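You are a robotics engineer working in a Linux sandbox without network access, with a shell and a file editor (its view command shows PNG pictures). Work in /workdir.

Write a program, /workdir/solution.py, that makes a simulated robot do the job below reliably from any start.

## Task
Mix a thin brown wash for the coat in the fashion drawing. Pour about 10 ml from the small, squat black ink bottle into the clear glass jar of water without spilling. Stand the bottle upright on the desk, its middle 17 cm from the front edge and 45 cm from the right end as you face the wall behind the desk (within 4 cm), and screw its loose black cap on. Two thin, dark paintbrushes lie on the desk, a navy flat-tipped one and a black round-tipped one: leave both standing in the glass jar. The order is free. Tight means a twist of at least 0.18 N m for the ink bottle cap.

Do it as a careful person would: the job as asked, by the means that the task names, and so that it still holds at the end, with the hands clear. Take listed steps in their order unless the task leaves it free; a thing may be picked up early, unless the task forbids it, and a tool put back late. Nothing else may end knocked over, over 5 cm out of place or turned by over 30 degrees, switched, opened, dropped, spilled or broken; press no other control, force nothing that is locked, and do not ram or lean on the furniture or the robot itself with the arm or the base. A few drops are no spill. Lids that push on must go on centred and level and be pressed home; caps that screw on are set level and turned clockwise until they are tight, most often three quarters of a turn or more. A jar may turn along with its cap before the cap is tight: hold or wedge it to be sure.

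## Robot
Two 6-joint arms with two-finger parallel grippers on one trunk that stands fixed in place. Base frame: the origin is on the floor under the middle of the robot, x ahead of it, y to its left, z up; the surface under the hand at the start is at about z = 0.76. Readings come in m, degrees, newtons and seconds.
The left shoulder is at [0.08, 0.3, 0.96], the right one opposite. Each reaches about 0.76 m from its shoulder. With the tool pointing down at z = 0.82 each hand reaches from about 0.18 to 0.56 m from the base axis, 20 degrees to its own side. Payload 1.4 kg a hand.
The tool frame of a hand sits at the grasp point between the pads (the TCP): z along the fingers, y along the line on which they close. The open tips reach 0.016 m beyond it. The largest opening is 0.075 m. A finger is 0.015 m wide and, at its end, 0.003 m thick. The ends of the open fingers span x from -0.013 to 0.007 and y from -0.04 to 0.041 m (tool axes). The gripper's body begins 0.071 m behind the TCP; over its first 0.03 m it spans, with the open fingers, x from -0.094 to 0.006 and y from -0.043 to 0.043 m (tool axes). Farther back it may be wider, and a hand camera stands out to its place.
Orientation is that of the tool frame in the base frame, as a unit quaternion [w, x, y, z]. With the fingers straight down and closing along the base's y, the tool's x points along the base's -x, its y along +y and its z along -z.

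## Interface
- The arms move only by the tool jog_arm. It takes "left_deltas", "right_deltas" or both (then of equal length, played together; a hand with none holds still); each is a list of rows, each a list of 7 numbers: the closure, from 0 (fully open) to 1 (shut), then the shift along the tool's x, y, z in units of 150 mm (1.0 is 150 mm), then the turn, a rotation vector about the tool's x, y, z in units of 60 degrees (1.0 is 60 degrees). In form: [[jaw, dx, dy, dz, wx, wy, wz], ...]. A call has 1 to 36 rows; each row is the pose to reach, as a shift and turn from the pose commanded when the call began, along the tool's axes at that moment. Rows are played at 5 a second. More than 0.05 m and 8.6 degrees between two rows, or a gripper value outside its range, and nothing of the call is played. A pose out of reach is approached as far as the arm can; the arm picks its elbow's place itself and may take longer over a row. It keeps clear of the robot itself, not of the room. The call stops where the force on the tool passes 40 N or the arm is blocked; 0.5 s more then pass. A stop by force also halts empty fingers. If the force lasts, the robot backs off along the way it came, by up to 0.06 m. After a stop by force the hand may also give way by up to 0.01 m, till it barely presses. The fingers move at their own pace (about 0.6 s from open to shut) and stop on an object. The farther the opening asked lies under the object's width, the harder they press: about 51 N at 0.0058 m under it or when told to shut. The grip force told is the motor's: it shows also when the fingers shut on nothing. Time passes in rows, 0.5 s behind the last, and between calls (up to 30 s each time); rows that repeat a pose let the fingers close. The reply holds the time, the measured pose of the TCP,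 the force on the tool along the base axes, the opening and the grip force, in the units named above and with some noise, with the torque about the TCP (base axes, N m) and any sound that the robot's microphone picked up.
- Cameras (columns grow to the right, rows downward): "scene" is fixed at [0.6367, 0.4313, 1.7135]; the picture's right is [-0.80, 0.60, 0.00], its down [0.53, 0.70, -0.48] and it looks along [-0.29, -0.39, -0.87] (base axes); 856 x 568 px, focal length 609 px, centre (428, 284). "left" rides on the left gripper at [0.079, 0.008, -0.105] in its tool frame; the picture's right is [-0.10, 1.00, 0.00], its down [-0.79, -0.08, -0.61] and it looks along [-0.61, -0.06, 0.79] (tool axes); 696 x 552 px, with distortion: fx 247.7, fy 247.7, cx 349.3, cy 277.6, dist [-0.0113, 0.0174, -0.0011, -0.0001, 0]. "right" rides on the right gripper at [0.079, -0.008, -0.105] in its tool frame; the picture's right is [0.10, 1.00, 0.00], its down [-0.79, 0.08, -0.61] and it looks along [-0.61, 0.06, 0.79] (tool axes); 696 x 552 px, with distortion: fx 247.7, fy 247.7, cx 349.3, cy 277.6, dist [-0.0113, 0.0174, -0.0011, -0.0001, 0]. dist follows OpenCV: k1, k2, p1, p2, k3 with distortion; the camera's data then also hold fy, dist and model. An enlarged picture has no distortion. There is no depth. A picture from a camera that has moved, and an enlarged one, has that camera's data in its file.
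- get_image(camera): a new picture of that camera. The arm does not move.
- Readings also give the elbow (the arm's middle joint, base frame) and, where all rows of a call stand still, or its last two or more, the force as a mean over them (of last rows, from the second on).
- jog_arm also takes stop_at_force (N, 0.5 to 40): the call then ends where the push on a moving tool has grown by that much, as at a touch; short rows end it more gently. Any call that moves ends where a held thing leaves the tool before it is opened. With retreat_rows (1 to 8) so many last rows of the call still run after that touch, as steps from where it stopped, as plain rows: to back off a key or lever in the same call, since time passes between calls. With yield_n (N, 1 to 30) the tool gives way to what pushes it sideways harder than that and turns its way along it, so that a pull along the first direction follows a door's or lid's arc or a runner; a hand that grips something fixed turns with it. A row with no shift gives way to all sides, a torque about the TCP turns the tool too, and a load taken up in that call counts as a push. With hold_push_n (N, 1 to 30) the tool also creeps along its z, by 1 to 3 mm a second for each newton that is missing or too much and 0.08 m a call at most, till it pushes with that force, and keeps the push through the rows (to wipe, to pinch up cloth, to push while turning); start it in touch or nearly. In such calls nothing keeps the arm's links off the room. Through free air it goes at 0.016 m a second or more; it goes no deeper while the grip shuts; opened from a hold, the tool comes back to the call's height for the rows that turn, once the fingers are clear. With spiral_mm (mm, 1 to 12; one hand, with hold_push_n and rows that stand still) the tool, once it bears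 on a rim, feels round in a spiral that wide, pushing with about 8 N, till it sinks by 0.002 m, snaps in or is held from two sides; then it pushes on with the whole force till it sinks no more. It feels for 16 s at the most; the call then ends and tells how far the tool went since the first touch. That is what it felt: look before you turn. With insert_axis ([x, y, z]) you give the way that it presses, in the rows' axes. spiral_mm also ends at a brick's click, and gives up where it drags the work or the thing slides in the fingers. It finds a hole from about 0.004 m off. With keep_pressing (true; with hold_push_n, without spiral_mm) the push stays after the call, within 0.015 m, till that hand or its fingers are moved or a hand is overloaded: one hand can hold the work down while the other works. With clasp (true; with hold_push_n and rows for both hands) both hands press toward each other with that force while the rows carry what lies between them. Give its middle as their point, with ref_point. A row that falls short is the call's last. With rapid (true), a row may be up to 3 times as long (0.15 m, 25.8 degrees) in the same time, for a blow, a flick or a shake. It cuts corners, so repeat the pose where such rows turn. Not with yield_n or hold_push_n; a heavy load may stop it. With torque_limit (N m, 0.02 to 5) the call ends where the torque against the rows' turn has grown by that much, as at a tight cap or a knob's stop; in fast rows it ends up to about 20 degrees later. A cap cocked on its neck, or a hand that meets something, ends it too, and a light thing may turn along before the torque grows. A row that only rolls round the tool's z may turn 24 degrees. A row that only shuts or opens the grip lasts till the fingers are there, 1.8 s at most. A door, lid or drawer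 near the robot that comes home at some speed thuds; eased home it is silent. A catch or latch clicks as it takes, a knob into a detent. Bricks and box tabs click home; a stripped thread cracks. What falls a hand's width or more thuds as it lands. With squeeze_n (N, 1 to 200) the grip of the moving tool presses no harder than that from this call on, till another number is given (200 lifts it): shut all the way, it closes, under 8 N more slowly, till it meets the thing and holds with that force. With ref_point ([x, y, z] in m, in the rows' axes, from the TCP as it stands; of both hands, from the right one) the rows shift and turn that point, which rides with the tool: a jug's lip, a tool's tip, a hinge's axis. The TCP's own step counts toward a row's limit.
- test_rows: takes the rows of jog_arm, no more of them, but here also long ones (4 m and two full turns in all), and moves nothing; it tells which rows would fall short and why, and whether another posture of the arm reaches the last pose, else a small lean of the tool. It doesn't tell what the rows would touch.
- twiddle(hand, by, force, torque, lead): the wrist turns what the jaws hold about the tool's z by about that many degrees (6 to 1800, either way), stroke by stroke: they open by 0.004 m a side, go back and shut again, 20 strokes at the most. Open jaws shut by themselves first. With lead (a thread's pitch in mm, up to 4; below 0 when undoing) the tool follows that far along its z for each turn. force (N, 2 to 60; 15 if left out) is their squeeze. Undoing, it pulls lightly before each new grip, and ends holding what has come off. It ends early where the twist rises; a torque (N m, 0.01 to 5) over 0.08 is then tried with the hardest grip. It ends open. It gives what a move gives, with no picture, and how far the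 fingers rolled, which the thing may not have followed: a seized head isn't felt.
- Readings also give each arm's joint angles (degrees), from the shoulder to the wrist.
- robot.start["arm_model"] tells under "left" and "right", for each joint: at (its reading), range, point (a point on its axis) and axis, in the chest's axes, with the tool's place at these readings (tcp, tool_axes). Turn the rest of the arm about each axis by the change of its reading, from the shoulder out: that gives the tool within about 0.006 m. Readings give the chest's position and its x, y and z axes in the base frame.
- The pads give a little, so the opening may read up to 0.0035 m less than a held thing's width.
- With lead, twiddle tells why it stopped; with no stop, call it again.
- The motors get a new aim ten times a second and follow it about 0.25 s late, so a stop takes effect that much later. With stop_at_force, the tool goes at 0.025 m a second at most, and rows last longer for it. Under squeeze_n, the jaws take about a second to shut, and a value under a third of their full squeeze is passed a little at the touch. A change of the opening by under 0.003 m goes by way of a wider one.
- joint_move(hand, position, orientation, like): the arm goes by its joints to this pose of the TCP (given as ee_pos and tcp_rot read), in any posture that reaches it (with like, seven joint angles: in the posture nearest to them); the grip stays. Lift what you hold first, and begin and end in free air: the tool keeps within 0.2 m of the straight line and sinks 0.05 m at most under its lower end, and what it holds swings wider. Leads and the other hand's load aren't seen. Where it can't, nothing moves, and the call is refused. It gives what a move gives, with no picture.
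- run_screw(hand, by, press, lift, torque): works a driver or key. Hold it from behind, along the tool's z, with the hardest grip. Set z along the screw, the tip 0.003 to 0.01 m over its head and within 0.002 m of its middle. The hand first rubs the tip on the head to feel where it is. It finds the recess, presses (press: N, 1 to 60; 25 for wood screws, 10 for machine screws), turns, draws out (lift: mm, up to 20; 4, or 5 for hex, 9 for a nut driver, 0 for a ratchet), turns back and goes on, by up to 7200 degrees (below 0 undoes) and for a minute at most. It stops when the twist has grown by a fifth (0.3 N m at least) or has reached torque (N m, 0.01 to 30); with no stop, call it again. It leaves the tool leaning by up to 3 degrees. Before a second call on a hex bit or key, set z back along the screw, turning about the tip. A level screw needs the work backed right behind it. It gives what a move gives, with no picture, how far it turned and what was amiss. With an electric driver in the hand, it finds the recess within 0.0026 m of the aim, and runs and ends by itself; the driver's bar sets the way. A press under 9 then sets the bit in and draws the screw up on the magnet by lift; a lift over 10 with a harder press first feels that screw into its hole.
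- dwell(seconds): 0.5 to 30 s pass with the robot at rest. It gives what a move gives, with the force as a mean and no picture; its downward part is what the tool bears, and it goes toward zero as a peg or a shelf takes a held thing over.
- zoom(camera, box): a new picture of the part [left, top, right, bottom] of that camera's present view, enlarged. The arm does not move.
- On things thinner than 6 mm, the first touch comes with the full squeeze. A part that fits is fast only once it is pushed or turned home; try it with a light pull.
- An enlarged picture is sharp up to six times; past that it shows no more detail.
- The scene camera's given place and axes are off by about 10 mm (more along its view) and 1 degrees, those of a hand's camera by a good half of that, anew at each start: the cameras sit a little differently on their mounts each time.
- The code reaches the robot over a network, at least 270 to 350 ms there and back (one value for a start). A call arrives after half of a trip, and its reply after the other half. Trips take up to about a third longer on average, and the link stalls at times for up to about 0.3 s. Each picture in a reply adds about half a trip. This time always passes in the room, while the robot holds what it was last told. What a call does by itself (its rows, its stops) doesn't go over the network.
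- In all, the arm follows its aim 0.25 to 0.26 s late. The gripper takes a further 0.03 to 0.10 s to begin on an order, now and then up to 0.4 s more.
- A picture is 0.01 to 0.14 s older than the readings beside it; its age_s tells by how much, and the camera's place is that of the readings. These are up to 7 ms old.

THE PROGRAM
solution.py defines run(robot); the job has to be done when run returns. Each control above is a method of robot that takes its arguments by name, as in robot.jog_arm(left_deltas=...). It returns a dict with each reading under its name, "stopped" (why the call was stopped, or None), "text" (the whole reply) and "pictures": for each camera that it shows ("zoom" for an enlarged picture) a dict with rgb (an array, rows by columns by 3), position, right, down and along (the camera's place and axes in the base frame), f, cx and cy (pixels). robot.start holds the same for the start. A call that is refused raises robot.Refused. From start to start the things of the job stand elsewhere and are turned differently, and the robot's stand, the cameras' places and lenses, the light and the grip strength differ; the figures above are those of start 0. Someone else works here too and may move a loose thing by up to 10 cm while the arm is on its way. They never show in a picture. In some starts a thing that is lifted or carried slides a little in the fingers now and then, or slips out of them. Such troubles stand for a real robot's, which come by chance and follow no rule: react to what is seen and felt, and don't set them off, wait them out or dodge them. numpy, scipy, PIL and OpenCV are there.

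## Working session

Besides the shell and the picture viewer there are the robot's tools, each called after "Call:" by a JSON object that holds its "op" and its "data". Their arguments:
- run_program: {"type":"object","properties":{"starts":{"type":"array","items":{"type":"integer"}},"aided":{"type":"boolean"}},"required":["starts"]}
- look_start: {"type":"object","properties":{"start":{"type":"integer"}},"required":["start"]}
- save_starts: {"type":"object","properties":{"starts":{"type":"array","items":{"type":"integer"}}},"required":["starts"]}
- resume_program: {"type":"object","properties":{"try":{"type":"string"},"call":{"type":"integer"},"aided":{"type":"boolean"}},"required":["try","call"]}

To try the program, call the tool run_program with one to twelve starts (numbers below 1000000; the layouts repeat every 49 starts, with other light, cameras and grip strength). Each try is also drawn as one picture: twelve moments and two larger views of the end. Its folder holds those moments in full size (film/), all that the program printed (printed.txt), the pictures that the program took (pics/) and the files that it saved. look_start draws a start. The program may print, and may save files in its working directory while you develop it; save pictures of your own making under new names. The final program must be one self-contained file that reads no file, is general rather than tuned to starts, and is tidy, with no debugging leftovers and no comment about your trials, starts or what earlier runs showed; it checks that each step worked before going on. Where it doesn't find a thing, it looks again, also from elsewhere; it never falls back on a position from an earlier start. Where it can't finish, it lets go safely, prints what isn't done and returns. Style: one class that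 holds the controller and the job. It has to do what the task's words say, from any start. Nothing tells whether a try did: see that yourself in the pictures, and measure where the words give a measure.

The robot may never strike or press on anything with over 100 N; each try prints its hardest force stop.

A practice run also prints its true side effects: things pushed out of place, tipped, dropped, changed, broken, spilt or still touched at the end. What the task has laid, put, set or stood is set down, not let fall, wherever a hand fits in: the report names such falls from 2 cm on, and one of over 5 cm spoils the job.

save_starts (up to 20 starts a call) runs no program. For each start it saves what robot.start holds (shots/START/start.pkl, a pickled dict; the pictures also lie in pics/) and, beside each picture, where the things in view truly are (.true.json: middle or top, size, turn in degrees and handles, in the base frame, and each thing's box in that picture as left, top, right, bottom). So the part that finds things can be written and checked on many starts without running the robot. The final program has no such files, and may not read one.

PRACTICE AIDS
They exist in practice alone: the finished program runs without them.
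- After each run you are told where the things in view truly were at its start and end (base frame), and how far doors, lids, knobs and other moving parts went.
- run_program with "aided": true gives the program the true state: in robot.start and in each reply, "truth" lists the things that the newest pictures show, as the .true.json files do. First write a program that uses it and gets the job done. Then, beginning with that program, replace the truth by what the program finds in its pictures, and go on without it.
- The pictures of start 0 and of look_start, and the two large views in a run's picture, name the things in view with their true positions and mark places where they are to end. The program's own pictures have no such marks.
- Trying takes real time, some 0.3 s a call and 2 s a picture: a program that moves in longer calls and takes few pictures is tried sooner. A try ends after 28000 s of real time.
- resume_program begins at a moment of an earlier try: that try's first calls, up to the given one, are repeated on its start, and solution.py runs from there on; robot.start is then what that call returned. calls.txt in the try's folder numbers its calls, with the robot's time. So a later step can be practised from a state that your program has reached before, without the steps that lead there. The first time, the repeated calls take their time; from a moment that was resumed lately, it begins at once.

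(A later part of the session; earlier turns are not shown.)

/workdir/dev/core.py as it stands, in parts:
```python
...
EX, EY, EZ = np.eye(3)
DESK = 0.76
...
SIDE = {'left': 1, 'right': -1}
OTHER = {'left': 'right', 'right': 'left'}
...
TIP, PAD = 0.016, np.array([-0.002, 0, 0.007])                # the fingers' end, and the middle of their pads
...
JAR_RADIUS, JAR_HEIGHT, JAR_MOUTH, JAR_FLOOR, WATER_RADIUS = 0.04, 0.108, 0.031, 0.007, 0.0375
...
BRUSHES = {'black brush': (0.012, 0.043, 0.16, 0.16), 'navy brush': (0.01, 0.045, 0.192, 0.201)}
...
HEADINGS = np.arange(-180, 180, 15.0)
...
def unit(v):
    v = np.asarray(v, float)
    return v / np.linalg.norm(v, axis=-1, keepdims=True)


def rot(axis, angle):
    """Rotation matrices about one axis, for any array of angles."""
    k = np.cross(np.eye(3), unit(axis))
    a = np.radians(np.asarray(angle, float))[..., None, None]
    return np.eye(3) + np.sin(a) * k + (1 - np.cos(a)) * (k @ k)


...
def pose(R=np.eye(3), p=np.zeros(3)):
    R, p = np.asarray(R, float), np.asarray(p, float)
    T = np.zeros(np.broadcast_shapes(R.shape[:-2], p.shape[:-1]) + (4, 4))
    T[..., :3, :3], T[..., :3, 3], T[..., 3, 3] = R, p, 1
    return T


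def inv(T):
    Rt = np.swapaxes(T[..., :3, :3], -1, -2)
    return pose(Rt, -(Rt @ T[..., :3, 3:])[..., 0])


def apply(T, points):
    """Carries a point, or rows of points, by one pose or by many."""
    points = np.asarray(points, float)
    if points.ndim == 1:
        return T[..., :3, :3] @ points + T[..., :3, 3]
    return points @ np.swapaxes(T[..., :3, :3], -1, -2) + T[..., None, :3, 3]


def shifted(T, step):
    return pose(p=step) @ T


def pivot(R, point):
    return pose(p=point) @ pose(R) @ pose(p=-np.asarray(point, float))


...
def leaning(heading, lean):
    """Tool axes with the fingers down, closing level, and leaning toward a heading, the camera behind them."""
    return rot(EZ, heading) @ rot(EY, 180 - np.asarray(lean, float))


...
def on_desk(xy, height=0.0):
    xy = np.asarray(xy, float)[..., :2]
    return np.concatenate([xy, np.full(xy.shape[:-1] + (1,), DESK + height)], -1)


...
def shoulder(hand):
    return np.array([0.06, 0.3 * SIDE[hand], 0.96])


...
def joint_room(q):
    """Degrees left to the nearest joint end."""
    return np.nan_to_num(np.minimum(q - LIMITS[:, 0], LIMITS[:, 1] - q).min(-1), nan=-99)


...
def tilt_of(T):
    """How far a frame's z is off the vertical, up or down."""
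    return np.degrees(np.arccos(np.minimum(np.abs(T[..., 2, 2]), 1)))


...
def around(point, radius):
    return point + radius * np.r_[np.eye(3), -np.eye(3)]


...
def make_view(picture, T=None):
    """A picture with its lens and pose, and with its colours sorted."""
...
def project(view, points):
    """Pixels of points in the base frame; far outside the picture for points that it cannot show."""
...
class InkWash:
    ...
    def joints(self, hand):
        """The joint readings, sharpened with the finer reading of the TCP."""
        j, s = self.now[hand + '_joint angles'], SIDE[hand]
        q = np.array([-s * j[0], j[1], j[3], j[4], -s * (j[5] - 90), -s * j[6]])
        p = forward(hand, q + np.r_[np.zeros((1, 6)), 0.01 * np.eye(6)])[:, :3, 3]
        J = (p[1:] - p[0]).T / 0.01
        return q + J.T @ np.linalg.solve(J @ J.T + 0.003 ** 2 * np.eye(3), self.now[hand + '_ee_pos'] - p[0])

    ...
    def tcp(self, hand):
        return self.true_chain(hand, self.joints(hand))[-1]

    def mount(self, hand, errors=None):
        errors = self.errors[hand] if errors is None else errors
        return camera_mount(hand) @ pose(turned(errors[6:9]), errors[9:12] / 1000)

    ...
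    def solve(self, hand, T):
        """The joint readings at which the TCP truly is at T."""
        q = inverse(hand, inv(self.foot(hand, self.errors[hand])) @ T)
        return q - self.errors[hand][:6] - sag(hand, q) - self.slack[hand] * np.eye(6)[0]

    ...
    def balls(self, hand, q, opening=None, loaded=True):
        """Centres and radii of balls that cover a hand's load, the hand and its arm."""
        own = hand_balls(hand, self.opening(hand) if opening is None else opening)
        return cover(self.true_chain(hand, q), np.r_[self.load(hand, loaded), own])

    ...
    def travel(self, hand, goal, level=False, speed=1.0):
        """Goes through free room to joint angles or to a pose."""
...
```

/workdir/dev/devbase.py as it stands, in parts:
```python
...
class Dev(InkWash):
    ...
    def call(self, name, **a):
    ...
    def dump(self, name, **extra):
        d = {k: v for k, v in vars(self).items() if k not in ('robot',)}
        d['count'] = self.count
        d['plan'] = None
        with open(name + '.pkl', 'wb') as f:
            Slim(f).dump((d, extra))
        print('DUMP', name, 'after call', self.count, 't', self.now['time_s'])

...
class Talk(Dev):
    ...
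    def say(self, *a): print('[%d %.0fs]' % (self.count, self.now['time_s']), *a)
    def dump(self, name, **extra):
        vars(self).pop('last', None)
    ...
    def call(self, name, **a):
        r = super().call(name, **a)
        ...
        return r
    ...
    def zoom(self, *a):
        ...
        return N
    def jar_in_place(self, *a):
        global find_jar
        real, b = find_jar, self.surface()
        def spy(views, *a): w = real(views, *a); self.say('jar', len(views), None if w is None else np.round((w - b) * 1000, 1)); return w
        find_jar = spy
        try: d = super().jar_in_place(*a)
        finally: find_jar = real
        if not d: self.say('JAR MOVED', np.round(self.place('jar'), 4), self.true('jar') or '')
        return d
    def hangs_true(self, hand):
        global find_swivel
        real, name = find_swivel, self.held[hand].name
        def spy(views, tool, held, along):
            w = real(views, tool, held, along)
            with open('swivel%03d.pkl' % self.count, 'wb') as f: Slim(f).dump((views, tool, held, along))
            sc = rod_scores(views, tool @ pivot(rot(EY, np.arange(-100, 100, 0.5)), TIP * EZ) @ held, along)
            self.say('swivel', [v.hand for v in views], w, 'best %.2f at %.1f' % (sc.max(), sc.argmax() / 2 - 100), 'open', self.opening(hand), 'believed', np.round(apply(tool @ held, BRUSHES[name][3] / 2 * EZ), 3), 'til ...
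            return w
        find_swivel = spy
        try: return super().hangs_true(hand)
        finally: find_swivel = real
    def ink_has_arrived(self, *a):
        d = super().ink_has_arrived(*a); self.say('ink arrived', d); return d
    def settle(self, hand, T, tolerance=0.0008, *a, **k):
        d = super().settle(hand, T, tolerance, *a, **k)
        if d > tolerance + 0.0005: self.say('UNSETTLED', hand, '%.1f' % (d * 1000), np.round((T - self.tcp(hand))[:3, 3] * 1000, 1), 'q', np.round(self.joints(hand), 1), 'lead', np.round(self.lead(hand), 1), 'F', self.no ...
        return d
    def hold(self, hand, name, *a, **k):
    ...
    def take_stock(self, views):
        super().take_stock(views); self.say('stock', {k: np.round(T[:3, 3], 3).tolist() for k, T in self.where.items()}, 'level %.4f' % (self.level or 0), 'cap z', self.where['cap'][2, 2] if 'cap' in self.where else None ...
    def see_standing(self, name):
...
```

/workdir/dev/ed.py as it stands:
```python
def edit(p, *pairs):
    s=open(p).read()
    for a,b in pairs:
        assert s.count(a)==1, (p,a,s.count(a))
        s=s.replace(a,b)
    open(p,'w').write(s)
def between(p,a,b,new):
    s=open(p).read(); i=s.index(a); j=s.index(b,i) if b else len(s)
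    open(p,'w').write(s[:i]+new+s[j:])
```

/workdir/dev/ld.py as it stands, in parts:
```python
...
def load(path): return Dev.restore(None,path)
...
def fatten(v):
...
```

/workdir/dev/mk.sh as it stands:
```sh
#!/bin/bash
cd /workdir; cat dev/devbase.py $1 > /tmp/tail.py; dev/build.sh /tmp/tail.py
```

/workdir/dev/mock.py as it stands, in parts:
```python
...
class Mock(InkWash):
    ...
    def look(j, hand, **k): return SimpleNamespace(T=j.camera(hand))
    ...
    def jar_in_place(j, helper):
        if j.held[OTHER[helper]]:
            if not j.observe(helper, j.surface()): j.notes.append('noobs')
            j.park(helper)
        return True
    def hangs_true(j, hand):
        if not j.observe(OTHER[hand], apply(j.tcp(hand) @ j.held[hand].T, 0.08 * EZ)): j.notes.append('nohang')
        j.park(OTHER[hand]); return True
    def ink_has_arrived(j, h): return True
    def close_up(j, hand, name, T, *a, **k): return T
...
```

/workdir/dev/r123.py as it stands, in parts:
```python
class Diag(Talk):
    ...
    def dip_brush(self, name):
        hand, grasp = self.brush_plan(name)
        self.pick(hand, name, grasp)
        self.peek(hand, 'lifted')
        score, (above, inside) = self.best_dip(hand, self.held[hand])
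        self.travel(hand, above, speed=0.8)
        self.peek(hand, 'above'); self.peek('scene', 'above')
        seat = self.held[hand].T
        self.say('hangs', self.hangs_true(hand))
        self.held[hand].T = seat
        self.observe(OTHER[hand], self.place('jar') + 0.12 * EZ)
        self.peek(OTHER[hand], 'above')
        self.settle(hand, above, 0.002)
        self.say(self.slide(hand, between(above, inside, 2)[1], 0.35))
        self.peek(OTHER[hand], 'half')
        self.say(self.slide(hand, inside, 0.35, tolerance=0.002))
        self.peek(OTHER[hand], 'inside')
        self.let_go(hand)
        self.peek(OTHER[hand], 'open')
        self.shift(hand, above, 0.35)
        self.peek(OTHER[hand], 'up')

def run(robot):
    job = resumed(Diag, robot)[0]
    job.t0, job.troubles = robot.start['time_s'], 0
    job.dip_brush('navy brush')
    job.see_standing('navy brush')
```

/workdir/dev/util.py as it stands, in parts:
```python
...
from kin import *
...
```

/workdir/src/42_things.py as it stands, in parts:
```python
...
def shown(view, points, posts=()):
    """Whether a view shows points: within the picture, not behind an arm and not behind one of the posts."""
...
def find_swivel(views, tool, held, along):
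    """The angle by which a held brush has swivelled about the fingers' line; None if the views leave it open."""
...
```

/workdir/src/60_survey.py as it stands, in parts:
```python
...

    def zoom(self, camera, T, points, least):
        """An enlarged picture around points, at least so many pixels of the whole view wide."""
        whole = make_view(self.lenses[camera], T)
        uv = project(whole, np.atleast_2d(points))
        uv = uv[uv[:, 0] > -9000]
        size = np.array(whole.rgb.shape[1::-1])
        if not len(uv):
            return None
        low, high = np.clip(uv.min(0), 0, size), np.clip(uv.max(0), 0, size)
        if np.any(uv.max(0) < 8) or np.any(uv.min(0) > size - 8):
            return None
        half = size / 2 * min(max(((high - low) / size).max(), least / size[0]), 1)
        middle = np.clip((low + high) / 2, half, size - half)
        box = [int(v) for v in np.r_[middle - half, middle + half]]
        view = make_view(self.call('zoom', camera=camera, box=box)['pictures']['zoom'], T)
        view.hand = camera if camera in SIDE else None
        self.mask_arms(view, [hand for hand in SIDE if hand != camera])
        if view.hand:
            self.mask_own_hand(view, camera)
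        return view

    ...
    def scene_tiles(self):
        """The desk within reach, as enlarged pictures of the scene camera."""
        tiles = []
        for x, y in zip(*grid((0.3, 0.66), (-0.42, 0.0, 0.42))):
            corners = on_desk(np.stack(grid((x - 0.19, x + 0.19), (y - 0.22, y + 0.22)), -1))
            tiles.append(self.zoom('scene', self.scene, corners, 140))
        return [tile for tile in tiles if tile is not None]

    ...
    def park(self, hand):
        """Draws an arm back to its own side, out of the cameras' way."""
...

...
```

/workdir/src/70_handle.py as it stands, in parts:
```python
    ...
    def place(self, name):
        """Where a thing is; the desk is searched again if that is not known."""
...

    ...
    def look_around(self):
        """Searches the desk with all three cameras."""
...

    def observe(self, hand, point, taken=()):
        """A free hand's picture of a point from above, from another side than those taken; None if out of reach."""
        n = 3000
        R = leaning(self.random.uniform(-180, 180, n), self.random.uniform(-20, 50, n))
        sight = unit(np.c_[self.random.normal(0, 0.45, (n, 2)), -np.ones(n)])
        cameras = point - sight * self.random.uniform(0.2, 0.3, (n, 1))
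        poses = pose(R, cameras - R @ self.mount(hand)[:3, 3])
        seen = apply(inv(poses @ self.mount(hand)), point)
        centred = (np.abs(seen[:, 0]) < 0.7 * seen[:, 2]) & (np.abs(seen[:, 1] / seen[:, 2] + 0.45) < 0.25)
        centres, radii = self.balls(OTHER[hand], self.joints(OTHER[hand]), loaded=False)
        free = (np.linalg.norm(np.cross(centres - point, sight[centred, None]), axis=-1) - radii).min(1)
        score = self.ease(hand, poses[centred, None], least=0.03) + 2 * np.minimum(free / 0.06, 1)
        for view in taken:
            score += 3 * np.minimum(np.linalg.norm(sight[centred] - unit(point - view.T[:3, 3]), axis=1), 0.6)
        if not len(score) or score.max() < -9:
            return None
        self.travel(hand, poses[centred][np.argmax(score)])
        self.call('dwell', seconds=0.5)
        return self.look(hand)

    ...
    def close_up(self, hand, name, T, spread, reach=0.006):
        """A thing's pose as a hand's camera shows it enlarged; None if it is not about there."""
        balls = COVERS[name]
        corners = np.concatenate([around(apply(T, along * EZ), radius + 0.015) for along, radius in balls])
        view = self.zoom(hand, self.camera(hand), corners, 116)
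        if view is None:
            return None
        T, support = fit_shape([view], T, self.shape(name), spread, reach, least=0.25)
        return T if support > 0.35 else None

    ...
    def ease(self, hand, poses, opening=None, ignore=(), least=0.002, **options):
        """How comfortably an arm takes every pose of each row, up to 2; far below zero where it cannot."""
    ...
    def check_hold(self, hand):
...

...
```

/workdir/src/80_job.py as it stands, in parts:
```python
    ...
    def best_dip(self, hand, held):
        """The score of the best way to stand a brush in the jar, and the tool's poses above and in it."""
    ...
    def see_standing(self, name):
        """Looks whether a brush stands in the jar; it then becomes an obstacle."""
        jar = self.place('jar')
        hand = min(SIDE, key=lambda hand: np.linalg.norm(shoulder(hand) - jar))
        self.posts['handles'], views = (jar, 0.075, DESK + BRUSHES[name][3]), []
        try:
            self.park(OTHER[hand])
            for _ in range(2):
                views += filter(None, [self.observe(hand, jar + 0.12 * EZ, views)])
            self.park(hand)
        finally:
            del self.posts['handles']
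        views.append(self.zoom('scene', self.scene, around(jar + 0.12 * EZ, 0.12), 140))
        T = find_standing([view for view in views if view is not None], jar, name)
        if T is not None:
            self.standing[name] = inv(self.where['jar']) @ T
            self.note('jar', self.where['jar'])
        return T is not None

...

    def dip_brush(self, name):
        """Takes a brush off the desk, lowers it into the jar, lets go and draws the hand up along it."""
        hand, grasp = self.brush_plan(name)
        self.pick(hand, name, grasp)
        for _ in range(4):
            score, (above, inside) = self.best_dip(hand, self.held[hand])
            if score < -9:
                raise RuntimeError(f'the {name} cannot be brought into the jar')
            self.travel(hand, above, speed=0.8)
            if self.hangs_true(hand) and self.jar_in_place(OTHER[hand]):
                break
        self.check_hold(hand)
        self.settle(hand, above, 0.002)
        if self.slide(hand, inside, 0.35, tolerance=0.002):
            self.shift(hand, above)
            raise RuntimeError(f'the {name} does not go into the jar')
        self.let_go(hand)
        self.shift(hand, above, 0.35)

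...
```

```bash
cd /workdir && python3 - <<'E'
import sys; sys.path.insert(0,'dev')
from ed import *
between('src/70_handle.py', '    def observe', '    def jar_in_place', '''    def aim_camera(self, hand, point, taken, facing=np.zeros(3)):
        """Brings a free hand's camera to look at a point, from another side than the pictures taken: from above, or
        aslant to face a plane with the given normal. Tells whether it could."""
        n, aslant = 6000, facing.any()
        R = leaning(self.random.uniform(-180, 180, n), self.random.uniform(-20, 80 if aslant else 50, n))
        sight = unit(np.c_[self.random.normal(0, 0.9 if aslant else 0.45, (n, 2)), -np.ones(n)])
        cameras = point - sight * self.random.uniform(0.2, 0.5 if aslant else 0.3, (n, 1))
        poses = pose(R, cameras - R @ self.mount(hand)[:3, 3])
        seen = apply(inv(poses @ self.mount(hand)), point)
        centred = (np.abs(seen[:, 0]) < 0.7 * seen[:, 2]) & (np.abs(seen[:, 1] / seen[:, 2] + 0.45) < 0.25)
        poses, sight = poses[centred], sight[centred]
        centres, radii = self.balls(OTHER[hand], self.joints(OTHER[hand]), loaded=False)
        free = (np.linalg.norm(np.cross(centres - point, sight[:, None]), axis=-1) - radii).min(1)
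        score = self.ease(hand, poses[:, None], least=0.03) + 2 * np.minimum(free / 0.06, 1)
        score += 4 * np.minimum(np.abs(sight @ facing), 0.6)
        for view in taken:
            score += 3 * np.minimum(np.linalg.norm(sight - unit(point - view.T[:3, 3]), axis=1), 0.6)
        if score.max(initial=-99) < -9:
            return False
        self.travel(hand, poses[np.argmax(score)])
        self.call('dwell', seconds=0.5)
        return True

    def surface(self):
        return on_desk(self.place('jar'), self.level - DESK)

    def jar_pictures(self, helper):
        """Ever more pictures that show the jar: the scene camera's, then a free hand's or else the other hand's."""
        rim, views = self.surface() + WATER_RADIUS * rot(EZ, HEADINGS)[..., 0], []
        for k in range(3):
            if k == 0:
                view = self.zoom('scene', self.scene, around(self.surface(), 0.15), 140)
            else:
                view = self.look(helper if self.aim_camera(helper, self.surface(), views) else OTHER[helper])
                self.park(helper)
            if view is not None and shown(view, rim).mean() > 0.7:
                views.append(view)
                yield views

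''')
between('src/80_job.py', '    def hangs_true', '    def dip_brush', '''    def hangs_true(self, hand):
        """Looks whether a brush sits in the fingers as it did; if it has swivelled, its new seat is noted."""
        self.check_hold(hand)
        held, tool, helper, views, swivel = self.held[hand], self.tcp(hand), OTHER[hand], [], None
        along = np.linspace(BRUSHES[held.name][1], apply(inv(held.T), TIP * EZ)[2] - 0.03, 12)
        middle = apply(tool @ held.T, along.mean() * EZ)
        for camera in ('scene', helper, helper, helper):
            if swivel is None and (camera == 'scene' or self.aim_camera(helper, middle, views, tool[:3, 1])):
                T = self.scene if camera == 'scene' else self.camera(helper)
                views += filter(None, [self.zoom(camera, T, around(middle, 0.1), 140)])
                swivel = find_swivel(views, tool, held.T, along)
        self.park(helper)
        if swivel is None or abs(swivel) < 3:
            return True
        held.T = pivot(rot(EY, swivel), TIP * EZ) @ held.T
        return False

''')
edit('src/80_job.py', ('''                views += filter(None, [self.observe(hand, jar + 0.12 * EZ, views)])
''', '''                if self.aim_camera(hand, jar + 0.12 * EZ, views):
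                    views.append(self.look(hand))
'''))
edit('src/42_things.py', ('np.arange(-100, 100, 0.5)', 'np.arange(-75, 75, 0.5)'))
edit('dev/mock.py', ("j.observe(helper, j.surface())", "j.aim_camera(helper, j.surface(), [])"),
 ("j.observe(OTHER[hand], apply(j.tcp(hand) @ j.held[hand].T, 0.08 * EZ))", "j.aim_camera(OTHER[hand], apply(j.tcp(hand) @ j.held[hand].T, 0.08 * EZ), [], j.tcp(hand)[:3, 1])"))
edit('dev/devbase.py', ('''        super().take_stock(views); self.say('stock',''', '''        if self.level: self.dump('stock%03d' % self.count, views=views)
        super().take_stock(views); self.say('stock','''))
edit('dev/r123.py', ('''        self.observe(OTHER[hand], self.place('jar') + 0.12 * EZ)
''', ''), ("    job.see_standing('navy brush')\n", "    job.see_standing('navy brush')\n    job.look_around()\n"))
E
dev/mk.sh dev/r123.py; cd dev; export OMP_NUM_THREADS=1; (python3 mock.py $(seq 0 2 48) > /tmp/m0.txt &  python3 mock.py $(seq 1 2 47) > /tmp/m1.txt; wait); grep -v "job is done" /tmp/m0.txt /tmp/m1.txt | cut -c13-220 | sort -n
```

```text
built
Still running in the background as job /tmp/bash_jobs.1000/62d3b07760c1 (pid 3099).
```

```bash
cat /tmp/bash_jobs.1000/62d3b07760c1/stdout /tmp/bash_jobs.1000/62d3b07760c1/stderr
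```

```text
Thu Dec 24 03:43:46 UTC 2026
built
0 8 bottle:r8 cap:l43 brace1.2r bottle:r0 black :l10 noobs navy b:r0 calls 149 T 445 cpu 16 [-0. -0.]
1 8 bottle:r0 bottle:l8 dragl cap:l43 brace1.5r bottle:r0 black :l20 navy b:l10 calls 176 T 534 cpu 17 [-0. -0.]
2 8 bottle:r8 dragl cap:l43 brace0.9r bottle:r0 black :l20 navy b:r10 calls 159 T 480 cpu 21 [-0. -0.]
3 8 bottle:r0 cap:l43 brace1.5r black :l10 noobs navy b:l0 noobs calls 130 T 385 cpu 12 [-22.   1.]
4 8 bottle:r0 nodragl dragr cap:r45(q3=45) cap:r0 brace1.3r black :l20 noobs navy b:l10 noobs calls 154 T 457 cpu 12 [-21.   0.]
5 8 bottle:r49(q3=43) bottle:r8 cap:l40 brace1.2l bottle:r30 black :l0 navy b:r20 nohang noobs calls 161 T 469 cpu 14 [-0.  0.]
6 8 bottle:r8 dragl cap:l43 brace0.9r bottle:r0 black :l20 navy b:r10 noobs calls 161 T 488 cpu 19 [-0. -0.]
7 8 bottle:r8 cap:l45 brace1.1r bottle:r0 black :l10 navy b:l0 calls 160 T 480 cpu 18 [-0. -0.]
8 8 bottle:r0 dragl cap:l47 brace1.3r black :l20 navy b:l0 noobs calls 142 T 430 cpu 12 [-21.   0.]
9 8 bottle:r49 bottle:r8 noobs cap:l40 brace1.0l bottle:r30 black :l0 navy b:l10 calls 166 T 483 cpu 15 [-0.  0.]
10 8 bottle:r0 cap:l43 brace1.5r black :l10 navy b:r0 calls 134 T 408 cpu 12 [-22.   1.]
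11 8 bottle:r0 cap:l45 brace1.5r black :l10 navy b:l10 calls 134 T 405 cpu 12 [-21.   2.]
12 8 bottle:r8 noobs cap:l45 brace1.1r bottle:r0 black :l10 noobs navy b:l0 noobs calls 145 T 428 cpu 15 [-0. -0.]
13 8 bottle:r8 cap:l40 brace1.0r black :l0 navy b:l0 navy b:l0 calls 166 T 468 cpu 22 [ -3. -16.]
14 8 bottle:r8 cap:l45 brace0.8r bottle:r0 black :l10 navy b:l0 noobs calls 149 T 446 cpu 16 [-0. -0.]
15 8 bottle:r0 cap:l45 brace1.5r black :l10 noobs navy b:r0 noobs calls 132 T 399 cpu 12 [-21.   0.]
16 8 bottle:r8 dragl cap:l43 brace1.0r bottle:r0 black :l20 navy b:r10 noobs calls 161 T 483 cpu 15 [-0. -0.]
17 8 bottle:r0 cap:l43 brace1.5r bottle:r0 black :l10 noobs navy b:r0 calls 150 T 445 cpu 15 [-0. -0.]
18 8 bottle:r8 cap:l43 brace1.3r bottle:r42 black :l10 navy b:l0 noobs calls 149 T 452 cpu 14 [-0.  0.]
19 8 bottle:r8 noobs dragl cap:l43 brace1.0r bottle:r0 black :l20 noobs navy b:r10 calls 154 T 459 cpu 16 [-0. -0.]
20 8 bottle:r8 dragl cap:l43 brace1.1r bottle:r0 black :l20 noobs navy b:r10 noobs calls 157 T 464 cpu 15 [-0. -0.]
21 8 bottle:r0 cap:l45 brace1.5r black :l10 noobs navy b:l10 calls 131 T 395 cpu 13 [-21.   2.]
22 8 bottle:r8 cap:l43 brace1.5r bottle:r0 black :l10 noobs navy b:l0 calls 144 T 429 cpu 13 [-0. -0.]
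23 8 bottle:r0 cap:l40 brace1.5r black :l0 navy b:l0 navy b:l0 calls 149 T 446 cpu 20 [19.  2.]
24 8 bottle:r0 dragl cap:l43 brace1.5r black :l20 noobs navy b:l10 noobs calls 143 T 425 cpu 11 [-21.   0.]
25 8 bottle:r8 cap:l43 brace1.5r black :l0 navy b:l0 navy b:l0 calls 148 T 446 cpu 20 [19.  2.]
26 8 bottle:r0 cap:l47 brace1.5r black :l10 navy b:l0 noobs calls 133 T 410 cpu 13 [-21.  -0.]
27 8 bottle:r0 cap:l47 brace1.5r black :l10 navy b:l0 noobs calls 131 T 402 cpu 12 [-21.   0.]
28 8 bottle:r49(q3=37) bottle:r8 cap:l40 brace1.0l bottle:r30 black :l0 navy b:l10(q3=45) calls 172 T 507 cpu 16 [0. 0.]
29 8 bottle:r49 bottle:r8 cap:l40 brace1.1l bottle:r30 black :l0 navy b:r40 nohang noobs calls 161 T 464 cpu 15 [-0.  0.]
30 8 bottle:r0 dragl cap:l43 brace1.5r bottle:r0 black :l20 navy b:l10 calls 164 T 489 cpu 13 [-0. -0.]
31 8 bottle:r8 cap:l47(q3=40) brace1.0r bottle:r0 black :l10 noobs navy b:r0 noobs calls 145 T 425 cpu 15 [-0. -0.]
32 8 bottle:r8 noobs nodragl cap:r35 cap:r0 brace1.0r bottle:r0 black :r30 black :l0 navy b:r10 calls 184 T 577 cpu 89 [-0. -0.]
33 8 bottle:r0 cap:l47 brace1.5r black :l10 navy b:l0 calls 133 T 411 cpu 13 [-21.   2.]
34 8 bottle:r8 dragl cap:l43 brace1.0r bottle:r0 black :l20 navy b:r10 noobs calls 158 T 477 cpu 16 [-0. -0.]
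35 8 bottle:r8 dragl cap:l43 brace1.0r bottle:r0 black :l20 navy b:r10 noobs calls 157 T 468 cpu 14 [-0. -0.]
36 8 bottle:r8 cap:l47(q3=40) brace1.3r bottle:r0 black :l10 noobs navy b:r0 noobs calls 146 T 440 cpu 15 [-0. -0.]
37 8 bottle:r8 dragl cap:l43 brace1.2r bottle:r0 black :l20 navy b:r10 calls 160 T 489 cpu 16 [-0. -0.]
38 8 bottle:r8 dragl cap:l43 brace0.9r bottle:r0 black :l20 navy b:r10 noobs calls 158 T 470 cpu 16 [-0. -0.]
39 8 bottle:r8 dragl cap:l43 brace0.8r bottle:r0 black :l20 navy b:r10 noobs calls 159 T 473 cpu 16 [-0. -0.]
40 8 bottle:r0 nodragl dragr cap:r47 cap:r0 brace1.5r black :l20 navy b:l10 noobs calls 159 T 471 cpu 12 [-21.   0.]
41 8 bottle:r49 bottle:r8 cap:l40 brace1.1l bottle:r30 black :l0 navy b:r40 nohang noobs calls 162 T 470 cpu 14 [-0. -1.]
42 8 bottle:r0 cap:l40 brace1.5r black :l0 navy b:l0 navy b:l0 noobs calls 146 T 439 cpu 21 [19.  2.]
43 8 bottle:l8 nodragr cap:l40 cap:l0 brace1.5l black :l10 navy b:l5 navy b:l10 calls 167 T 514 cpu 21 [ 2. 22.]
44 8 bottle:r8 dragl cap:l43 brace1.0r bottle:r0 black :l20 navy b:r20 calls 164 T 488 cpu 16 [-0. -0.]
45 8 bottle:r8 cap:l43 brace0.9r bottle:r0 black :l0 navy b:l0 navy b:l0 calls 165 T 489 cpu 31 [-0. -0.]
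46 8 bottle:r8 noobs dragl cap:l43 brace1.4r bottle:r0 black :l20 navy b:l0 nohang noobs calls 154 T 461 cpu 16 [-0. -0.]
47 8 bottle:r8 dragl cap:l43 brace0.6r bottle:r0 black :l20 noobs navy b:r10 calls 160 T 478 cpu 16 [-0. -0.]
48 8 bottle:r8 cap:l45 brace1.0r bottle:r0 black :l10 noobs navy b:l0 nohang noobs calls 139 T 404 cpu 15 [-0. -0.]
```

```bash
cd /workdir && grep -n "zoom(" src/*.py dev/devbase.py | cut -c1-170; python3 - <<'E'
import sys; sys.path.insert(0,'dev')
from ed import *
between('src/70_handle.py', '    def aim_camera', '    def jar_in_place', '''    def observe(self, hand, point, taken, facing=EZ):
        """A free hand's picture of a point, from another side than those taken and about facing the plane with a
        given normal; None if the hand gets no view of it."""
        n = 20000
        R = leaning(self.random.uniform(-180, 180, n), self.random.uniform(-20, 80, n))
        sight, far = unit(np.c_[self.random.normal(0, 0.8, (n, 2)), -np.ones(n)]), 0.2 + 0.4 * self.random.random(n) ** 2
        poses = pose(R, point - far[:, None] * sight - R @ self.mount(hand)[:3, 3])
        seen = apply(inv(poses @ self.mount(hand)), point)
        centred = (np.abs(seen[:, 0]) < 0.7 * seen[:, 2]) & (np.abs(seen[:, 1] / seen[:, 2] + 0.45) < 0.25)
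        poses, sight, far = poses[centred], sight[centred], far[centred]
        centres, radii = self.balls(OTHER[hand], self.joints(OTHER[hand]), loaded=False)
        free = (np.linalg.norm(np.cross(centres - point, sight[:, None]), axis=-1) - radii).min(1)
        score = self.ease(hand, poses[:, None], least=0.03) + 2 * np.minimum(free / 0.06, 1)
        score += 4 * np.minimum(np.abs(sight @ facing), 0.8) - 8 * np.maximum(far, 0.28)
        for view in taken:
            score += 3 * np.minimum(np.linalg.norm(sight - unit(point - view.T[:3, 3]), axis=1), 0.6)
        if score.max() < -50:
            return None
        self.travel(hand, poses[np.argmax(score)])
        self.call('dwell', seconds=0.5)
        return self.look(hand)

    def pictures(self, helper, points, facing=EZ):
        """Ever more enlarged pictures that show points: the scene camera's, then a free hand's."""
        middle, taken, views = points.mean(0), [], []
        for camera in ('scene', helper, helper):
            if camera == 'scene' or self.observe(helper, middle, taken, facing):
                view = self.zoom(camera, around(middle, 0.14), 140)
                self.park(helper)
                taken += filter(None, [view])
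                if view is not None and shown(view, points).mean() > 0.7:
                    views.append(view)
                    yield views

    def surface(self):
        return on_desk(self.place('jar'), self.level - DESK)

    def jar_pictures(self, helper):
        return self.pictures(helper, self.surface() + WATER_RADIUS * rot(EZ, HEADINGS)[..., 0])

''')
between('src/80_job.py', '    def hangs_true', '    def dip_brush', '''    def hangs_true(self, hand):
        """Looks whether a brush sits in the fingers as it did; if it has swivelled, its new seat is noted."""
        self.check_hold(hand)
        held, tool = self.held[hand], self.tcp(hand)
        along = np.linspace(BRUSHES[held.name][1], apply(inv(held.T), TIP * EZ)[2] - 0.03, 12)
        for views in self.pictures(OTHER[hand], apply(tool @ held.T, along[:, None] * EZ), tool[:3, 1]):
            swivel = find_swivel(views, tool, held.T, along)
            if swivel is not None and abs(swivel) > 3:
                held.T = pivot(rot(EY, swivel), TIP * EZ) @ held.T
            if swivel is not None:
                return abs(swivel) <= 3
        return True

''')
edit('src/80_job.py', ('''                if self.aim_camera(hand, jar + 0.12 * EZ, views):
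                    views.append(self.look(hand))
''', '''                views += filter(None, [self.observe(hand, jar + 0.12 * EZ, views)])
'''), ("self.zoom('scene', self.scene, around(jar", "self.zoom('scene', around(jar"))
edit('src/70_handle.py', ("self.zoom(hand, self.camera(hand), corners, 116)", "self.zoom(hand, corners, 116)"))
edit('src/60_survey.py', ("self.zoom('scene', self.scene, corners, 140)", "self.zoom('scene', corners, 140)"),
 ("def zoom(self, camera, T, points, least):", "def zoom(self, camera, points, least):"),
 ("        whole = make_view(self.lenses[camera], T)\n        uv =", "        T = self.camera(camera) if camera in SIDE else self.scene\n        whole = make_view(self.lenses[camera], T)\n        uv ="))
edit('dev/mock.py', ("            if not j.aim_camera(helper, j.surface(), []): j.notes.append('noobs')", "            j.see(j.observe(helper, j.surface(), []), j.surface(), EZ, 'j')"),
 ("        if not j.aim_camera(OTHER[hand], apply(j.tcp(hand) @ j.held[hand].T, 0.08 * EZ), [], j.tcp(hand)[:3, 1]): j.notes.append('nohang')", "        p = apply(j.tcp(hand) @ j.held[hand].T, 0.08 * EZ); j.see(j.observe(OTHER[hand], p, [], j.tcp(hand)[:3, 1]), p, j.tcp(hand)[:3, 1], 'h')"),
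 ("    def ink_has_arrived(j, h)", "    def see(j, v, p, n, tag):\n        if v is None: return j.notes.append('NO' + tag)\n        d = p - v.T[:3, 3]\n        if np.linalg.norm(d) > 0.35 or abs(unit(d) @ n) < 0.55: j.notes.append('%s(%.2f %.2f)' % (tag, np.linalg.norm(d), abs(unit(d) @ n)))\n    def ink_has_arrived(j, h)"))
E
dev/mk.sh dev/r123.py; cd dev; export OMP_NUM_THREADS=1; (python3 mock.py 0 3 4 5 9 12 19 29 > /tmp/m0.txt &  python3 mock.py 31 32 41 43 46 48 25 > /tmp/m1.txt; wait); grep -v "job is done" /tmp/m0.txt /tmp/m1.txt | cut -c13-220 | sort -n
```

```text
src/60_survey.py:30:    def zoom(self, camera, T, points, least):
src/60_survey.py:71:            tiles.append(self.zoom('scene', self.scene, corners, 140))
src/70_handle.py:95:                view = self.zoom('scene', self.scene, around(self.surface(), 0.15), 140)
src/70_handle.py:121:        view = self.zoom(hand, self.camera(hand), corners, 116)
src/80_job.py:444:        views.append(self.zoom('scene', self.scene, around(jar + 0.12 * EZ, 0.12), 140))
src/80_job.py:460:                views += filter(None, [self.zoom(camera, T, around(middle, 0.1), 140)])
dev/devbase.py:95:    v = job.zoom(hand, job.camera(hand), around(apply(T, profile[-1, 1] / 2 * EZ), profile[:, 0].max() + 0.015), 116)
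dev/devbase.py:138:    def zoom(self, *a):
dev/devbase.py:139:        self.last = super().zoom(*a); return self.last
built
0 8 bottle:r8 cap:l43 brace1.2r bottle:r0 black :l10 navy b:r0 calls 152 T 460 cpu 16 [-0. -0.]
3 8 bottle:r0 cap:l43 brace1.5r black :l10 navy b:l0 h(0.53 0.15) j(0.43 0.48) calls 136 T 407 cpu 12 [-21.  -0.]
4 8 bottle:r0 nodragl dragr cap:r45(q3=45) cap:r0 brace1.3r black :l20 h(0.39 0.68) j(0.39 0.66) navy b:l10 h(0.48 0.20) j(0.50 0.47) calls 160 T 479 cpu 13 [-21.   0.]
5 8 bottle:r49(q3=43) bottle:r8 cap:l40 brace1.2l bottle:r30 black :l0 navy b:r20 h(0.47 0.19) j(0.32 0.53) calls 167 T 498 cpu 14 [-0.  0.]
9 8 bottle:r49 bottle:r8 j(0.37 0.41) cap:l40 brace1.0l bottle:r30 black :l0 navy b:l10 calls 169 T 502 cpu 16 [-0.  0.]
12 8 bottle:r8 j(0.37 0.41) cap:l45 brace1.1r bottle:r0 black :l10 h(0.42 0.82) navy b:l0 h(0.47 0.30) j(0.49 0.58) calls 157 T 480 cpu 16 [-0. -0.]
19 8 bottle:r8 j(0.34 0.47) dragl cap:l43 brace1.0r bottle:r0 black :l20 navy b:r10 calls 160 T 490 cpu 17 [-0. -0.]
25 8 bottle:r8 cap:l43 brace1.5r black :l0 navy b:l0 navy b:l0 calls 148 T 443 cpu 22 [20.  1.]
29 8 bottle:r49 bottle:r8 cap:l40 brace1.1l bottle:r30 black :l0 navy b:r40 j(0.26 0.40) calls 165 T 487 cpu 17 [-0.  0.]
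31 8 bottle:r8 cap:l47(q3=40) brace1.0r bottle:r0 black :l10 h(0.35 0.69) j(0.27 0.40) navy b:r0 h(0.45 0.11) j(0.53 0.65) calls 154 T 460 cpu 16 [-0. -0.]
32 8 bottle:r8 j(0.46 0.61) nodragl cap:r35 cap:r0 brace1.0r bottle:r0 black :r30 black :l0 navy b:r10 calls 184 T 569 cpu 74 [-0. -0.]
41 8 bottle:r49 bottle:r8 cap:l40 brace1.1l bottle:r30 black :l0 navy b:r30 h(0.43 0.61) j(0.26 0.40) calls 166 T 488 cpu 15 [-0. -1.]
43 8 bottle:l8 nodragr cap:l40 cap:l0 brace1.5l black :l10 navy b:l5 navy b:l10 calls 168 T 519 cpu 23 [ 2. 22.]
46 8 bottle:r8 j(0.34 0.47) dragl cap:l43 brace1.4r bottle:r0 black :l20 h(0.41 0.80) navy b:l0 NOh j(0.29 0.47) calls 161 T 488 cpu 15 [-0. -0.]
48 8 bottle:r8 cap:l45 brace1.0r bottle:r0 black :l10 navy b:l0 h(0.42 0.52) calls 148 T 443 cpu 17 [-0. -0.]
```

```bash
cd /workdir && python3 - <<'E'
import sys; sys.path.insert(0,'dev')
from ed import *
between('src/80_job.py', '    def best_dip', '    def brush_grips', '''    def best_dip(self, hand, held):
        """The score of the best way to stand a brush in the jar, and the tool's poses above and in it. It is better
        upright, and held so that the other hand's camera would see it swivel."""
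        dips, jar = self.dips(), self.place('jar')
        inside = dips @ inv(held.T)
        poses = np.stack([shifted(inside, jar + (JAR_HEIGHT + 0.02) * EZ - dips[:, :3, 3]), inside], 1)
        bonus = np.minimum(np.abs(inside[:, :3, 1] @ unit(jar - shoulder(OTHER[hand]))), 0.7) - tilt_of(dips) / 60
        rough = np.minimum(joint_room(self.solve(hand, poses)).min(1) / 15, 1) + bonus
        best = np.argsort(-rough + self.random.uniform(0, 0.3, len(rough)))[:60]
        score = self.ease(hand, poses[best], 0.02, ('other',), 0.005, loaded=False) + bonus[best]
        return score.max(), poses[best[np.argmax(score)]]

''')
E
dev/mk.sh dev/r123.py; cd dev; export OMP_NUM_THREADS=1; (python3 mock.py 0 3 4 5 9 12 19 29 > /tmp/m0.txt &  python3 mock.py 31 32 41 43 46 48 25 > /tmp/m1.txt; wait); grep -v "job is done" /tmp/m0.txt /tmp/m1.txt | cut -c13-220 | sort -n
```

```text
built
0 8 bottle:r8 cap:l43 brace1.2r bottle:r0 black :l10 navy b:r0 calls 152 T 458 cpu 16 [-0. -0.]
3 8 bottle:r0 cap:l43 brace1.5r black :l10 navy b:r0 calls 137 T 417 cpu 13 [-21.  -0.]
4 8 bottle:r0 nodragl dragr cap:r45(q3=45) cap:r0 brace1.3r black :l20 navy b:l10 calls 160 T 488 cpu 13 [-21.   0.]
5 8 bottle:r49(q3=43) bottle:r8 cap:l40 brace1.2l bottle:r30 black :l0 navy b:l10 calls 170 T 500 cpu 15 [-0.  0.]
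9 8 bottle:r49 bottle:r8 j(0.37 0.41) cap:l40 brace1.0l bottle:r30 black :l0 navy b:l10 calls 170 T 500 cpu 16 [-0.  0.]
12 8 bottle:r8 j(0.37 0.41) cap:l45 brace1.1r bottle:r0 black :l10 navy b:r0 calls 156 T 471 cpu 16 [-0. -0.]
19 8 bottle:r8 j(0.34 0.47) dragl cap:l43 brace1.0r bottle:r0 black :l20 navy b:l20 calls 162 T 489 cpu 15 [-0. -0.]
25 8 bottle:r8 cap:l43 brace1.5r black :l0 navy b:l0 navy b:l0 calls 148 T 448 cpu 22 [20.  1.]
29 8 bottle:r49 bottle:r8 cap:l40 brace1.1l bottle:r30 black :l0 navy b:r40 calls 167 T 494 cpu 16 [-0.  0.]
31 8 bottle:r8 cap:l47(q3=40) brace1.0r bottle:r0 black :l10 navy b:r0 h(0.45 0.11) j(0.53 0.65) calls 153 T 461 cpu 17 [-0. -0.]
32 8 bottle:r8 j(0.46 0.61) nodragl cap:r35 cap:r0 brace1.0r bottle:r0 black :r30 black :l0 navy b:r10 calls 184 T 569 cpu 76 [-0. -0.]
41 8 bottle:r49 bottle:r8 cap:l40 brace1.1l bottle:r30 black :l0 navy b:l0(q3=41) calls 169 T 497 cpu 15 [-0. -1.]
43 8 bottle:l8 nodragr cap:l40 cap:l0 brace1.5l black :l10 navy b:l5 navy b:l10 calls 168 T 519 cpu 22 [ 2. 22.]
46 8 bottle:r8 j(0.34 0.47) dragl cap:l43 brace1.4r bottle:r0 black :l20 navy b:l10 h(0.44 0.55) j(0.47 0.54) calls 166 T 499 cpu 16 [-0. -0.]
48 8 bottle:r8 cap:l45 brace1.0r bottle:r0 black :l10 navy b:r0 calls 148 T 447 cpu 18 [-0. -0.]
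```

Call:
{"op": "resume_program", "data": {"try": "031_start123", "call": 260, "aided": true}}

```text
start 123: the program ran to its end; ended at 852 s after 105 calls; force stops 0; side effects: none; picture: runs/033_start123/film.png
truly, at the start (base frame, m): ink bottle middle [0.422, -0.295, 0.784], turned -172.0 degrees; jar of clean water middle [0.425, 0.076, 0.814], turned 72.0 degrees; front right of the desk top [0.33, -0.35, 0.76], turned -90.0 degrees; navy flat brush middle [0.269, 0.02, 0.763], turned -90.0 degrees; black round brush middle [0.43, 0.22, 0.763], turned 90.0 degrees; green sketching pencil middle [0.505, -0.314, 0.764], turned 7.0 degrees; blunt red pencil middle [0.537, -0.325, 0.764], turned 6.0 degrees; eraser middle [0.5, -0.5, 0.766], turned -70.0 degrees; coat study middle [0.645, 0.188, 0.76], its own corners [[0.498, 0.295, 0.76], [0.495, 0.085, 0.76], [0.792, 0.081, 0.76], [0.795, 0.291, 0.76]], 100% lying open; green paint palette middle [0.655, 0.402, 0.762], turned -91.0 degrees; hair dryer middle [0.685, -0.421, 0.787], turned -91.0 degrees; cap of the olive green tube middle [0.513, 0.589, 0.775], turned -101.0 degrees; long yellow brush middle [0.606, -0.056, 0.765], turned 132.0 degrees; charcoal pencil middle [0.628, -0.082, 0.764], turned -37.0 degrees; tube of olive green paint middle [0.566, 0.579, 0.768], turned -101.0 degrees; white pastel pencil middle [0.655, -0.086, 0.764], turned -30.0 degrees
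truly, at the end (base frame, m): ink bottle middle [0.387, -0.204, 0.784], turned -5.0 degrees; jar of clean water middle [0.425, 0.076, 0.814], turned 72.0 degrees; front right of the desk top [0.33, -0.35, 0.76], turned -90.0 degrees; navy flat brush middle [0.427, 0.058, 0.85], turned 32.0 degrees; black round brush middle [0.439, 0.089, 0.839], turned 92.0 degrees; cap of the olive green tube middle [0.513, 0.589, 0.775], turned -101.0 degrees; eraser middle [0.5, -0.5, 0.766], turned -70.0 degrees; cap of the yellow ochre tube middle [0.541, 0.652, 0.775], turned -88.0 degrees; tube of olive green paint middle [0.566, 0.579, 0.768], turned -101.0 degrees; tube of burnt umber paint middle [0.557, 0.711, 0.768], turned -94.0 degrees; tube of yellow ochre paint middle [0.595, 0.654, 0.768], turned -88.0 degrees; cap of the burnt sienna tube middle [0.543, 0.419, 0.772], turned -90.0 degrees; tube of titanium white paint middle [0.579, 0.777, 0.768], turned -91.0 degrees; green sketching pencil middle [0.505, -0.314, 0.764], turned 7.0 degrees
truly, parts that move: warm lamp head turns from -35 (shut) to 35 (open) degrees: -0 at the start, -0 to -0 on the way, -0 at the end; sharpener's crank turns from 0 (shut) to 360 (open) degrees: 0 at the start, 0 to 0 on the way, 0 at the end; hair dryer's key slides from 0 (shut) to 2 (open) mm: -0 at the start, -0 to -0 on the way, -0 at the end
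 hold left navy brush 0.004 36.6 lean 0 F [-0.2, 0.6, 0.9]
[274 629s] > put left
[278 641s] press 4 [2.0, -1.7, 4.9] M [-0.04, 0.1, 0.01] z 1.7
[279 642s] press 0.5 [-0.4, -1.3, 0.7] M [0.03, -0.05, 0.02] z 1.9
[279 642s] > let_go left
[281 645s] press 0 [0.1, 0.0, -0.4] M [0.01, 0.01, -0.02] z 16.7
[283 648s] close left navy brush  sup 0.90 [-0.   0.1  0.1] [ 0.2 -0.  -0. ] at [0.29  0.074 0.762] tilt 90.0 ([0.308, 0.174, 0.763], 165.0, 90)
[283 648s] > pick left navy brush
[284 648s] jar 1 [0.5 1.4 0. ]
[287 659s] close left navy brush  sup 1.00 [ 0.  -0.   0.3] [ 0.  0. -0.] at [0.29  0.075 0.762] tilt 90.0 ([0.308, 0.174, 0.763], 165.0, 90)
[293 669s] press 2.5 [0.7, 0.5, 1.5] M [-0.02, 0.07, 0.0] z 16.6
[294 671s] press 0 [0.0, 0.1, -0.1] M [0.02, 0.03, -0.01] z 16.7
[295 674s] shut left 0.0032 35.3 tip z 0.7
[295 674s] hold left navy brush 0.0032 35.3 lean 0 F [-1.0, 1.4, 0.4]
[297 676s] PEEK lifted left [('navy flat brush', [0.31, 0.173, 0.794], 165.0, 90)] open 0.0032 F [0.0, 0.6, -2.0]
[300 689s] PEEK above left [('navy flat brush', [0.424, 0.064, 0.983], 45.0, 7)] open 0.0032 F [-3.2, 2.2, -1.0]
[301 689s] PEEK above scene [('navy flat brush', [0.424, 0.064, 0.983], 45.0, 7)] open 0.0032 F [-3.2, 2.2, -1.0]
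[307 708s] swivel ['right'] 1.25 best 1.00 at 1.5 open 0.0032 believed [0.431 0.062 0.983] tilt 7 ([0.424, 0.064, 0.984], 45.0, 7)
[307 708s] hangs True
[308 708s] PEEK above right [('navy flat brush', [0.424, 0.063, 0.985], 45.0, 7), ('black round brush', [0.438, 0.089, 0.839], 91.0, 20)] open 0.0032 F [-1.4, 2.3, -0.6]
[310 713s] None
[311 713s] PEEK half right [('navy flat brush', [0.424, 0.065, 0.928], 45.0, 7), ('black round brush', [0.438, 0.089, 0.839], 91.0, 20)] open 0.0032 F [-1.0, -0.8, 3.9]
[313 717s] None
[314 717s] PEEK inside right [('navy flat brush', [0.424, 0.07, 0.868], 45.0, 7), ('black round brush', [0.438, 0.089, 0.839], 92.0, 20)] open 0.0032 F [2.3, 0.0, -3.3]
[314 717s] > let_go left
[316 720s] PEEK open right [('navy flat brush', [0.427, 0.058, 0.85], 32.0, 32), ('black round brush', [0.439, 0.089, 0.839], 92.0, 20)] open 0.0241 F [-0.3, 1.2, -0.8]
[318 724s] PEEK up right [('navy flat brush', [0.427, 0.058, 0.85], 32.0, 32), ('black round brush', [0.439, 0.089, 0.839], 92.0, 20)] open 0.0241 F [0.8, 0.5, -4.6]
[326 743s] standing navy brush True tilt 31
[326 743s] > look_around
DUMP stock365 after call 365 t 852.2
[365 852s] stock {'jar': [0.431, 0.074, 0.76], 'bottle': [0.393, -0.205, 0.76]} level 0.8218 cap z None
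```

```bash
cd /workdir; tail -25 runs/033_start123/printed.txt | cut -c1-250; ls runs/033_start123
```

```text
[283 648s] close left navy brush  sup 0.90 [-0.   0.1  0.1] [ 0.2 -0.  -0. ] at [0.29  0.074 0.762] tilt 90.0 ([0.308, 0.174, 0.763], 165.0, 90)
[283 648s] > pick left navy brush
[284 648s] jar 1 [0.5 1.4 0. ]
[287 659s] close left navy brush  sup 1.00 [ 0.  -0.   0.3] [ 0.  0. -0.] at [0.29  0.075 0.762] tilt 90.0 ([0.308, 0.174, 0.763], 165.0, 90)
[293 669s] press 2.5 [0.7, 0.5, 1.5] M [-0.02, 0.07, 0.0] z 16.6
[294 671s] press 0 [0.0, 0.1, -0.1] M [0.02, 0.03, -0.01] z 16.7
[295 674s] shut left 0.0032 35.3 tip z 0.7
[295 674s] hold left navy brush 0.0032 35.3 lean 0 F [-1.0, 1.4, 0.4]
[297 676s] PEEK lifted left [('navy flat brush', [0.31, 0.173, 0.794], 165.0, 90)] open 0.0032 F [0.0, 0.6, -2.0]
[300 689s] PEEK above left [('navy flat brush', [0.424, 0.064, 0.983], 45.0, 7)] open 0.0032 F [-3.2, 2.2, -1.0]
[301 689s] PEEK above scene [('navy flat brush', [0.424, 0.064, 0.983], 45.0, 7)] open 0.0032 F [-3.2, 2.2, -1.0]
[307 708s] swivel ['right'] 1.25 best 1.00 at 1.5 open 0.0032 believed [0.431 0.062 0.983] tilt 7 ([0.424, 0.064, 0.984], 45.0, 7)
[307 708s] hangs True
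[308 708s] PEEK above right [('navy flat brush', [0.424, 0.063, 0.985], 45.0, 7), ('black round brush', [0.438, 0.089, 0.839], 91.0, 20)] open 0.0032 F [-1.4, 2.3, -0.6]
[310 713s] None
[311 713s] PEEK half right [('navy flat brush', [0.424, 0.065, 0.928], 45.0, 7), ('black round brush', [0.438, 0.089, 0.839], 91.0, 20)] open 0.0032 F [-1.0, -0.8, 3.9]
[313 717s] None
[314 717s] PEEK inside right [('navy flat brush', [0.424, 0.07, 0.868], 45.0, 7), ('black round brush', [0.438, 0.089, 0.839], 92.0, 20)] open 0.0032 F [2.3, 0.0, -3.3]
[314 717s] > let_go left
[316 720s] PEEK open right [('navy flat brush', [0.427, 0.058, 0.85], 32.0, 32), ('black round brush', [0.439, 0.089, 0.839], 92.0, 20)] open 0.0241 F [-0.3, 1.2, -0.8]
[318 724s] PEEK up right [('navy flat brush', [0.427, 0.058, 0.85], 32.0, 32), ('black round brush', [0.439, 0.089, 0.839], 92.0, 20)] open 0.0241 F [0.8, 0.5, -4.6]
[326 743s] standing navy brush True tilt 31
[326 743s] > look_around
DUMP stock365 after call 365 t 852.2
[365 852s] stock {'jar': [0.431, 0.074, 0.76], 'bottle': [0.393, -0.205, 0.76]} level 0.8218 cap z None
c264_0_navy .png
c283_0_navy .png
c287_0_navy .png
calls.txt
film
film.png
pics
printed.txt
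solution.py
stock365.key
stock365.pkl
swivel307.pkl
```

```bash
cd /workdir/dev && export OMP_NUM_THREADS=1 && cat > t51.py <<'E'
from ld import *
import sys
ims=[]
for f in sys.argv[1:]:
    views, tool, held, along = pickle.load(open(f, 'rb'))
    for v in views: fatten(v)
    print(f, [v.hand for v in views], [None if (w := find_swivel(views, tool, pivot(rot(EY, -a), TIP * EZ) @ held, along)) is None else round(w - a, 1) for a in (-50, -28, -10, 0, 5, 28, 50)])
    for v in views:
        im = v.rgb[..., ::-1].copy(); im[~v.clear] //= 2
        for p in project(v, apply(tool @ held, along[:, None] * EZ)): cv2.circle(im, (int(p[0]), int(p[1])), 2, (0, 255, 0), -1)
        ims.append(cv2.resize(im, (560, 420)))
while len(ims) % 3: ims.append(0 * ims[0])
cv2.imwrite('/workdir/view/a.png', np.vstack([np.hstack(ims[i:i + 3]) for i in range(0, len(ims), 3)]))
E
python3 t51.py ../runs/033_start123/swivel307.pkl; ls ../runs/031_start123/pics | grep png | awk -F_ '$1>=346 && $1<=450' | tr '\n' ' '
```

```text
../runs/033_start123/swivel307.pkl ['right'] [np.float64(1.2), np.float64(1.2), np.float64(1.2), np.float64(1.2), np.float64(1.2), np.float64(1.2), np.float64(1.2)]
346_zoom.png 349_zoom.png 350_zoom.png 351_zoom.png 352_zoom.png 353_zoom.png 354_zoom.png 358_left.png 361_left.png 364_left.png 367_left.png 370_left.png 375_right.png 378_right.png 381_right.png 384_right.png 387_right.png 392_left.png 395_left.png 397_zoom.png 398_zoom.png 403_left.png 404_zoom.png 408_zoom.png 409_zoom.png 410_zoom.png 411_zoom.png 412_zoom.png 413_zoom.png 416_left.png 419_left.png 422_left.png 425_left.png 430_left.png 434_right.png 437_right.png 440_right.png 443_right.png 447_right.png 
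```

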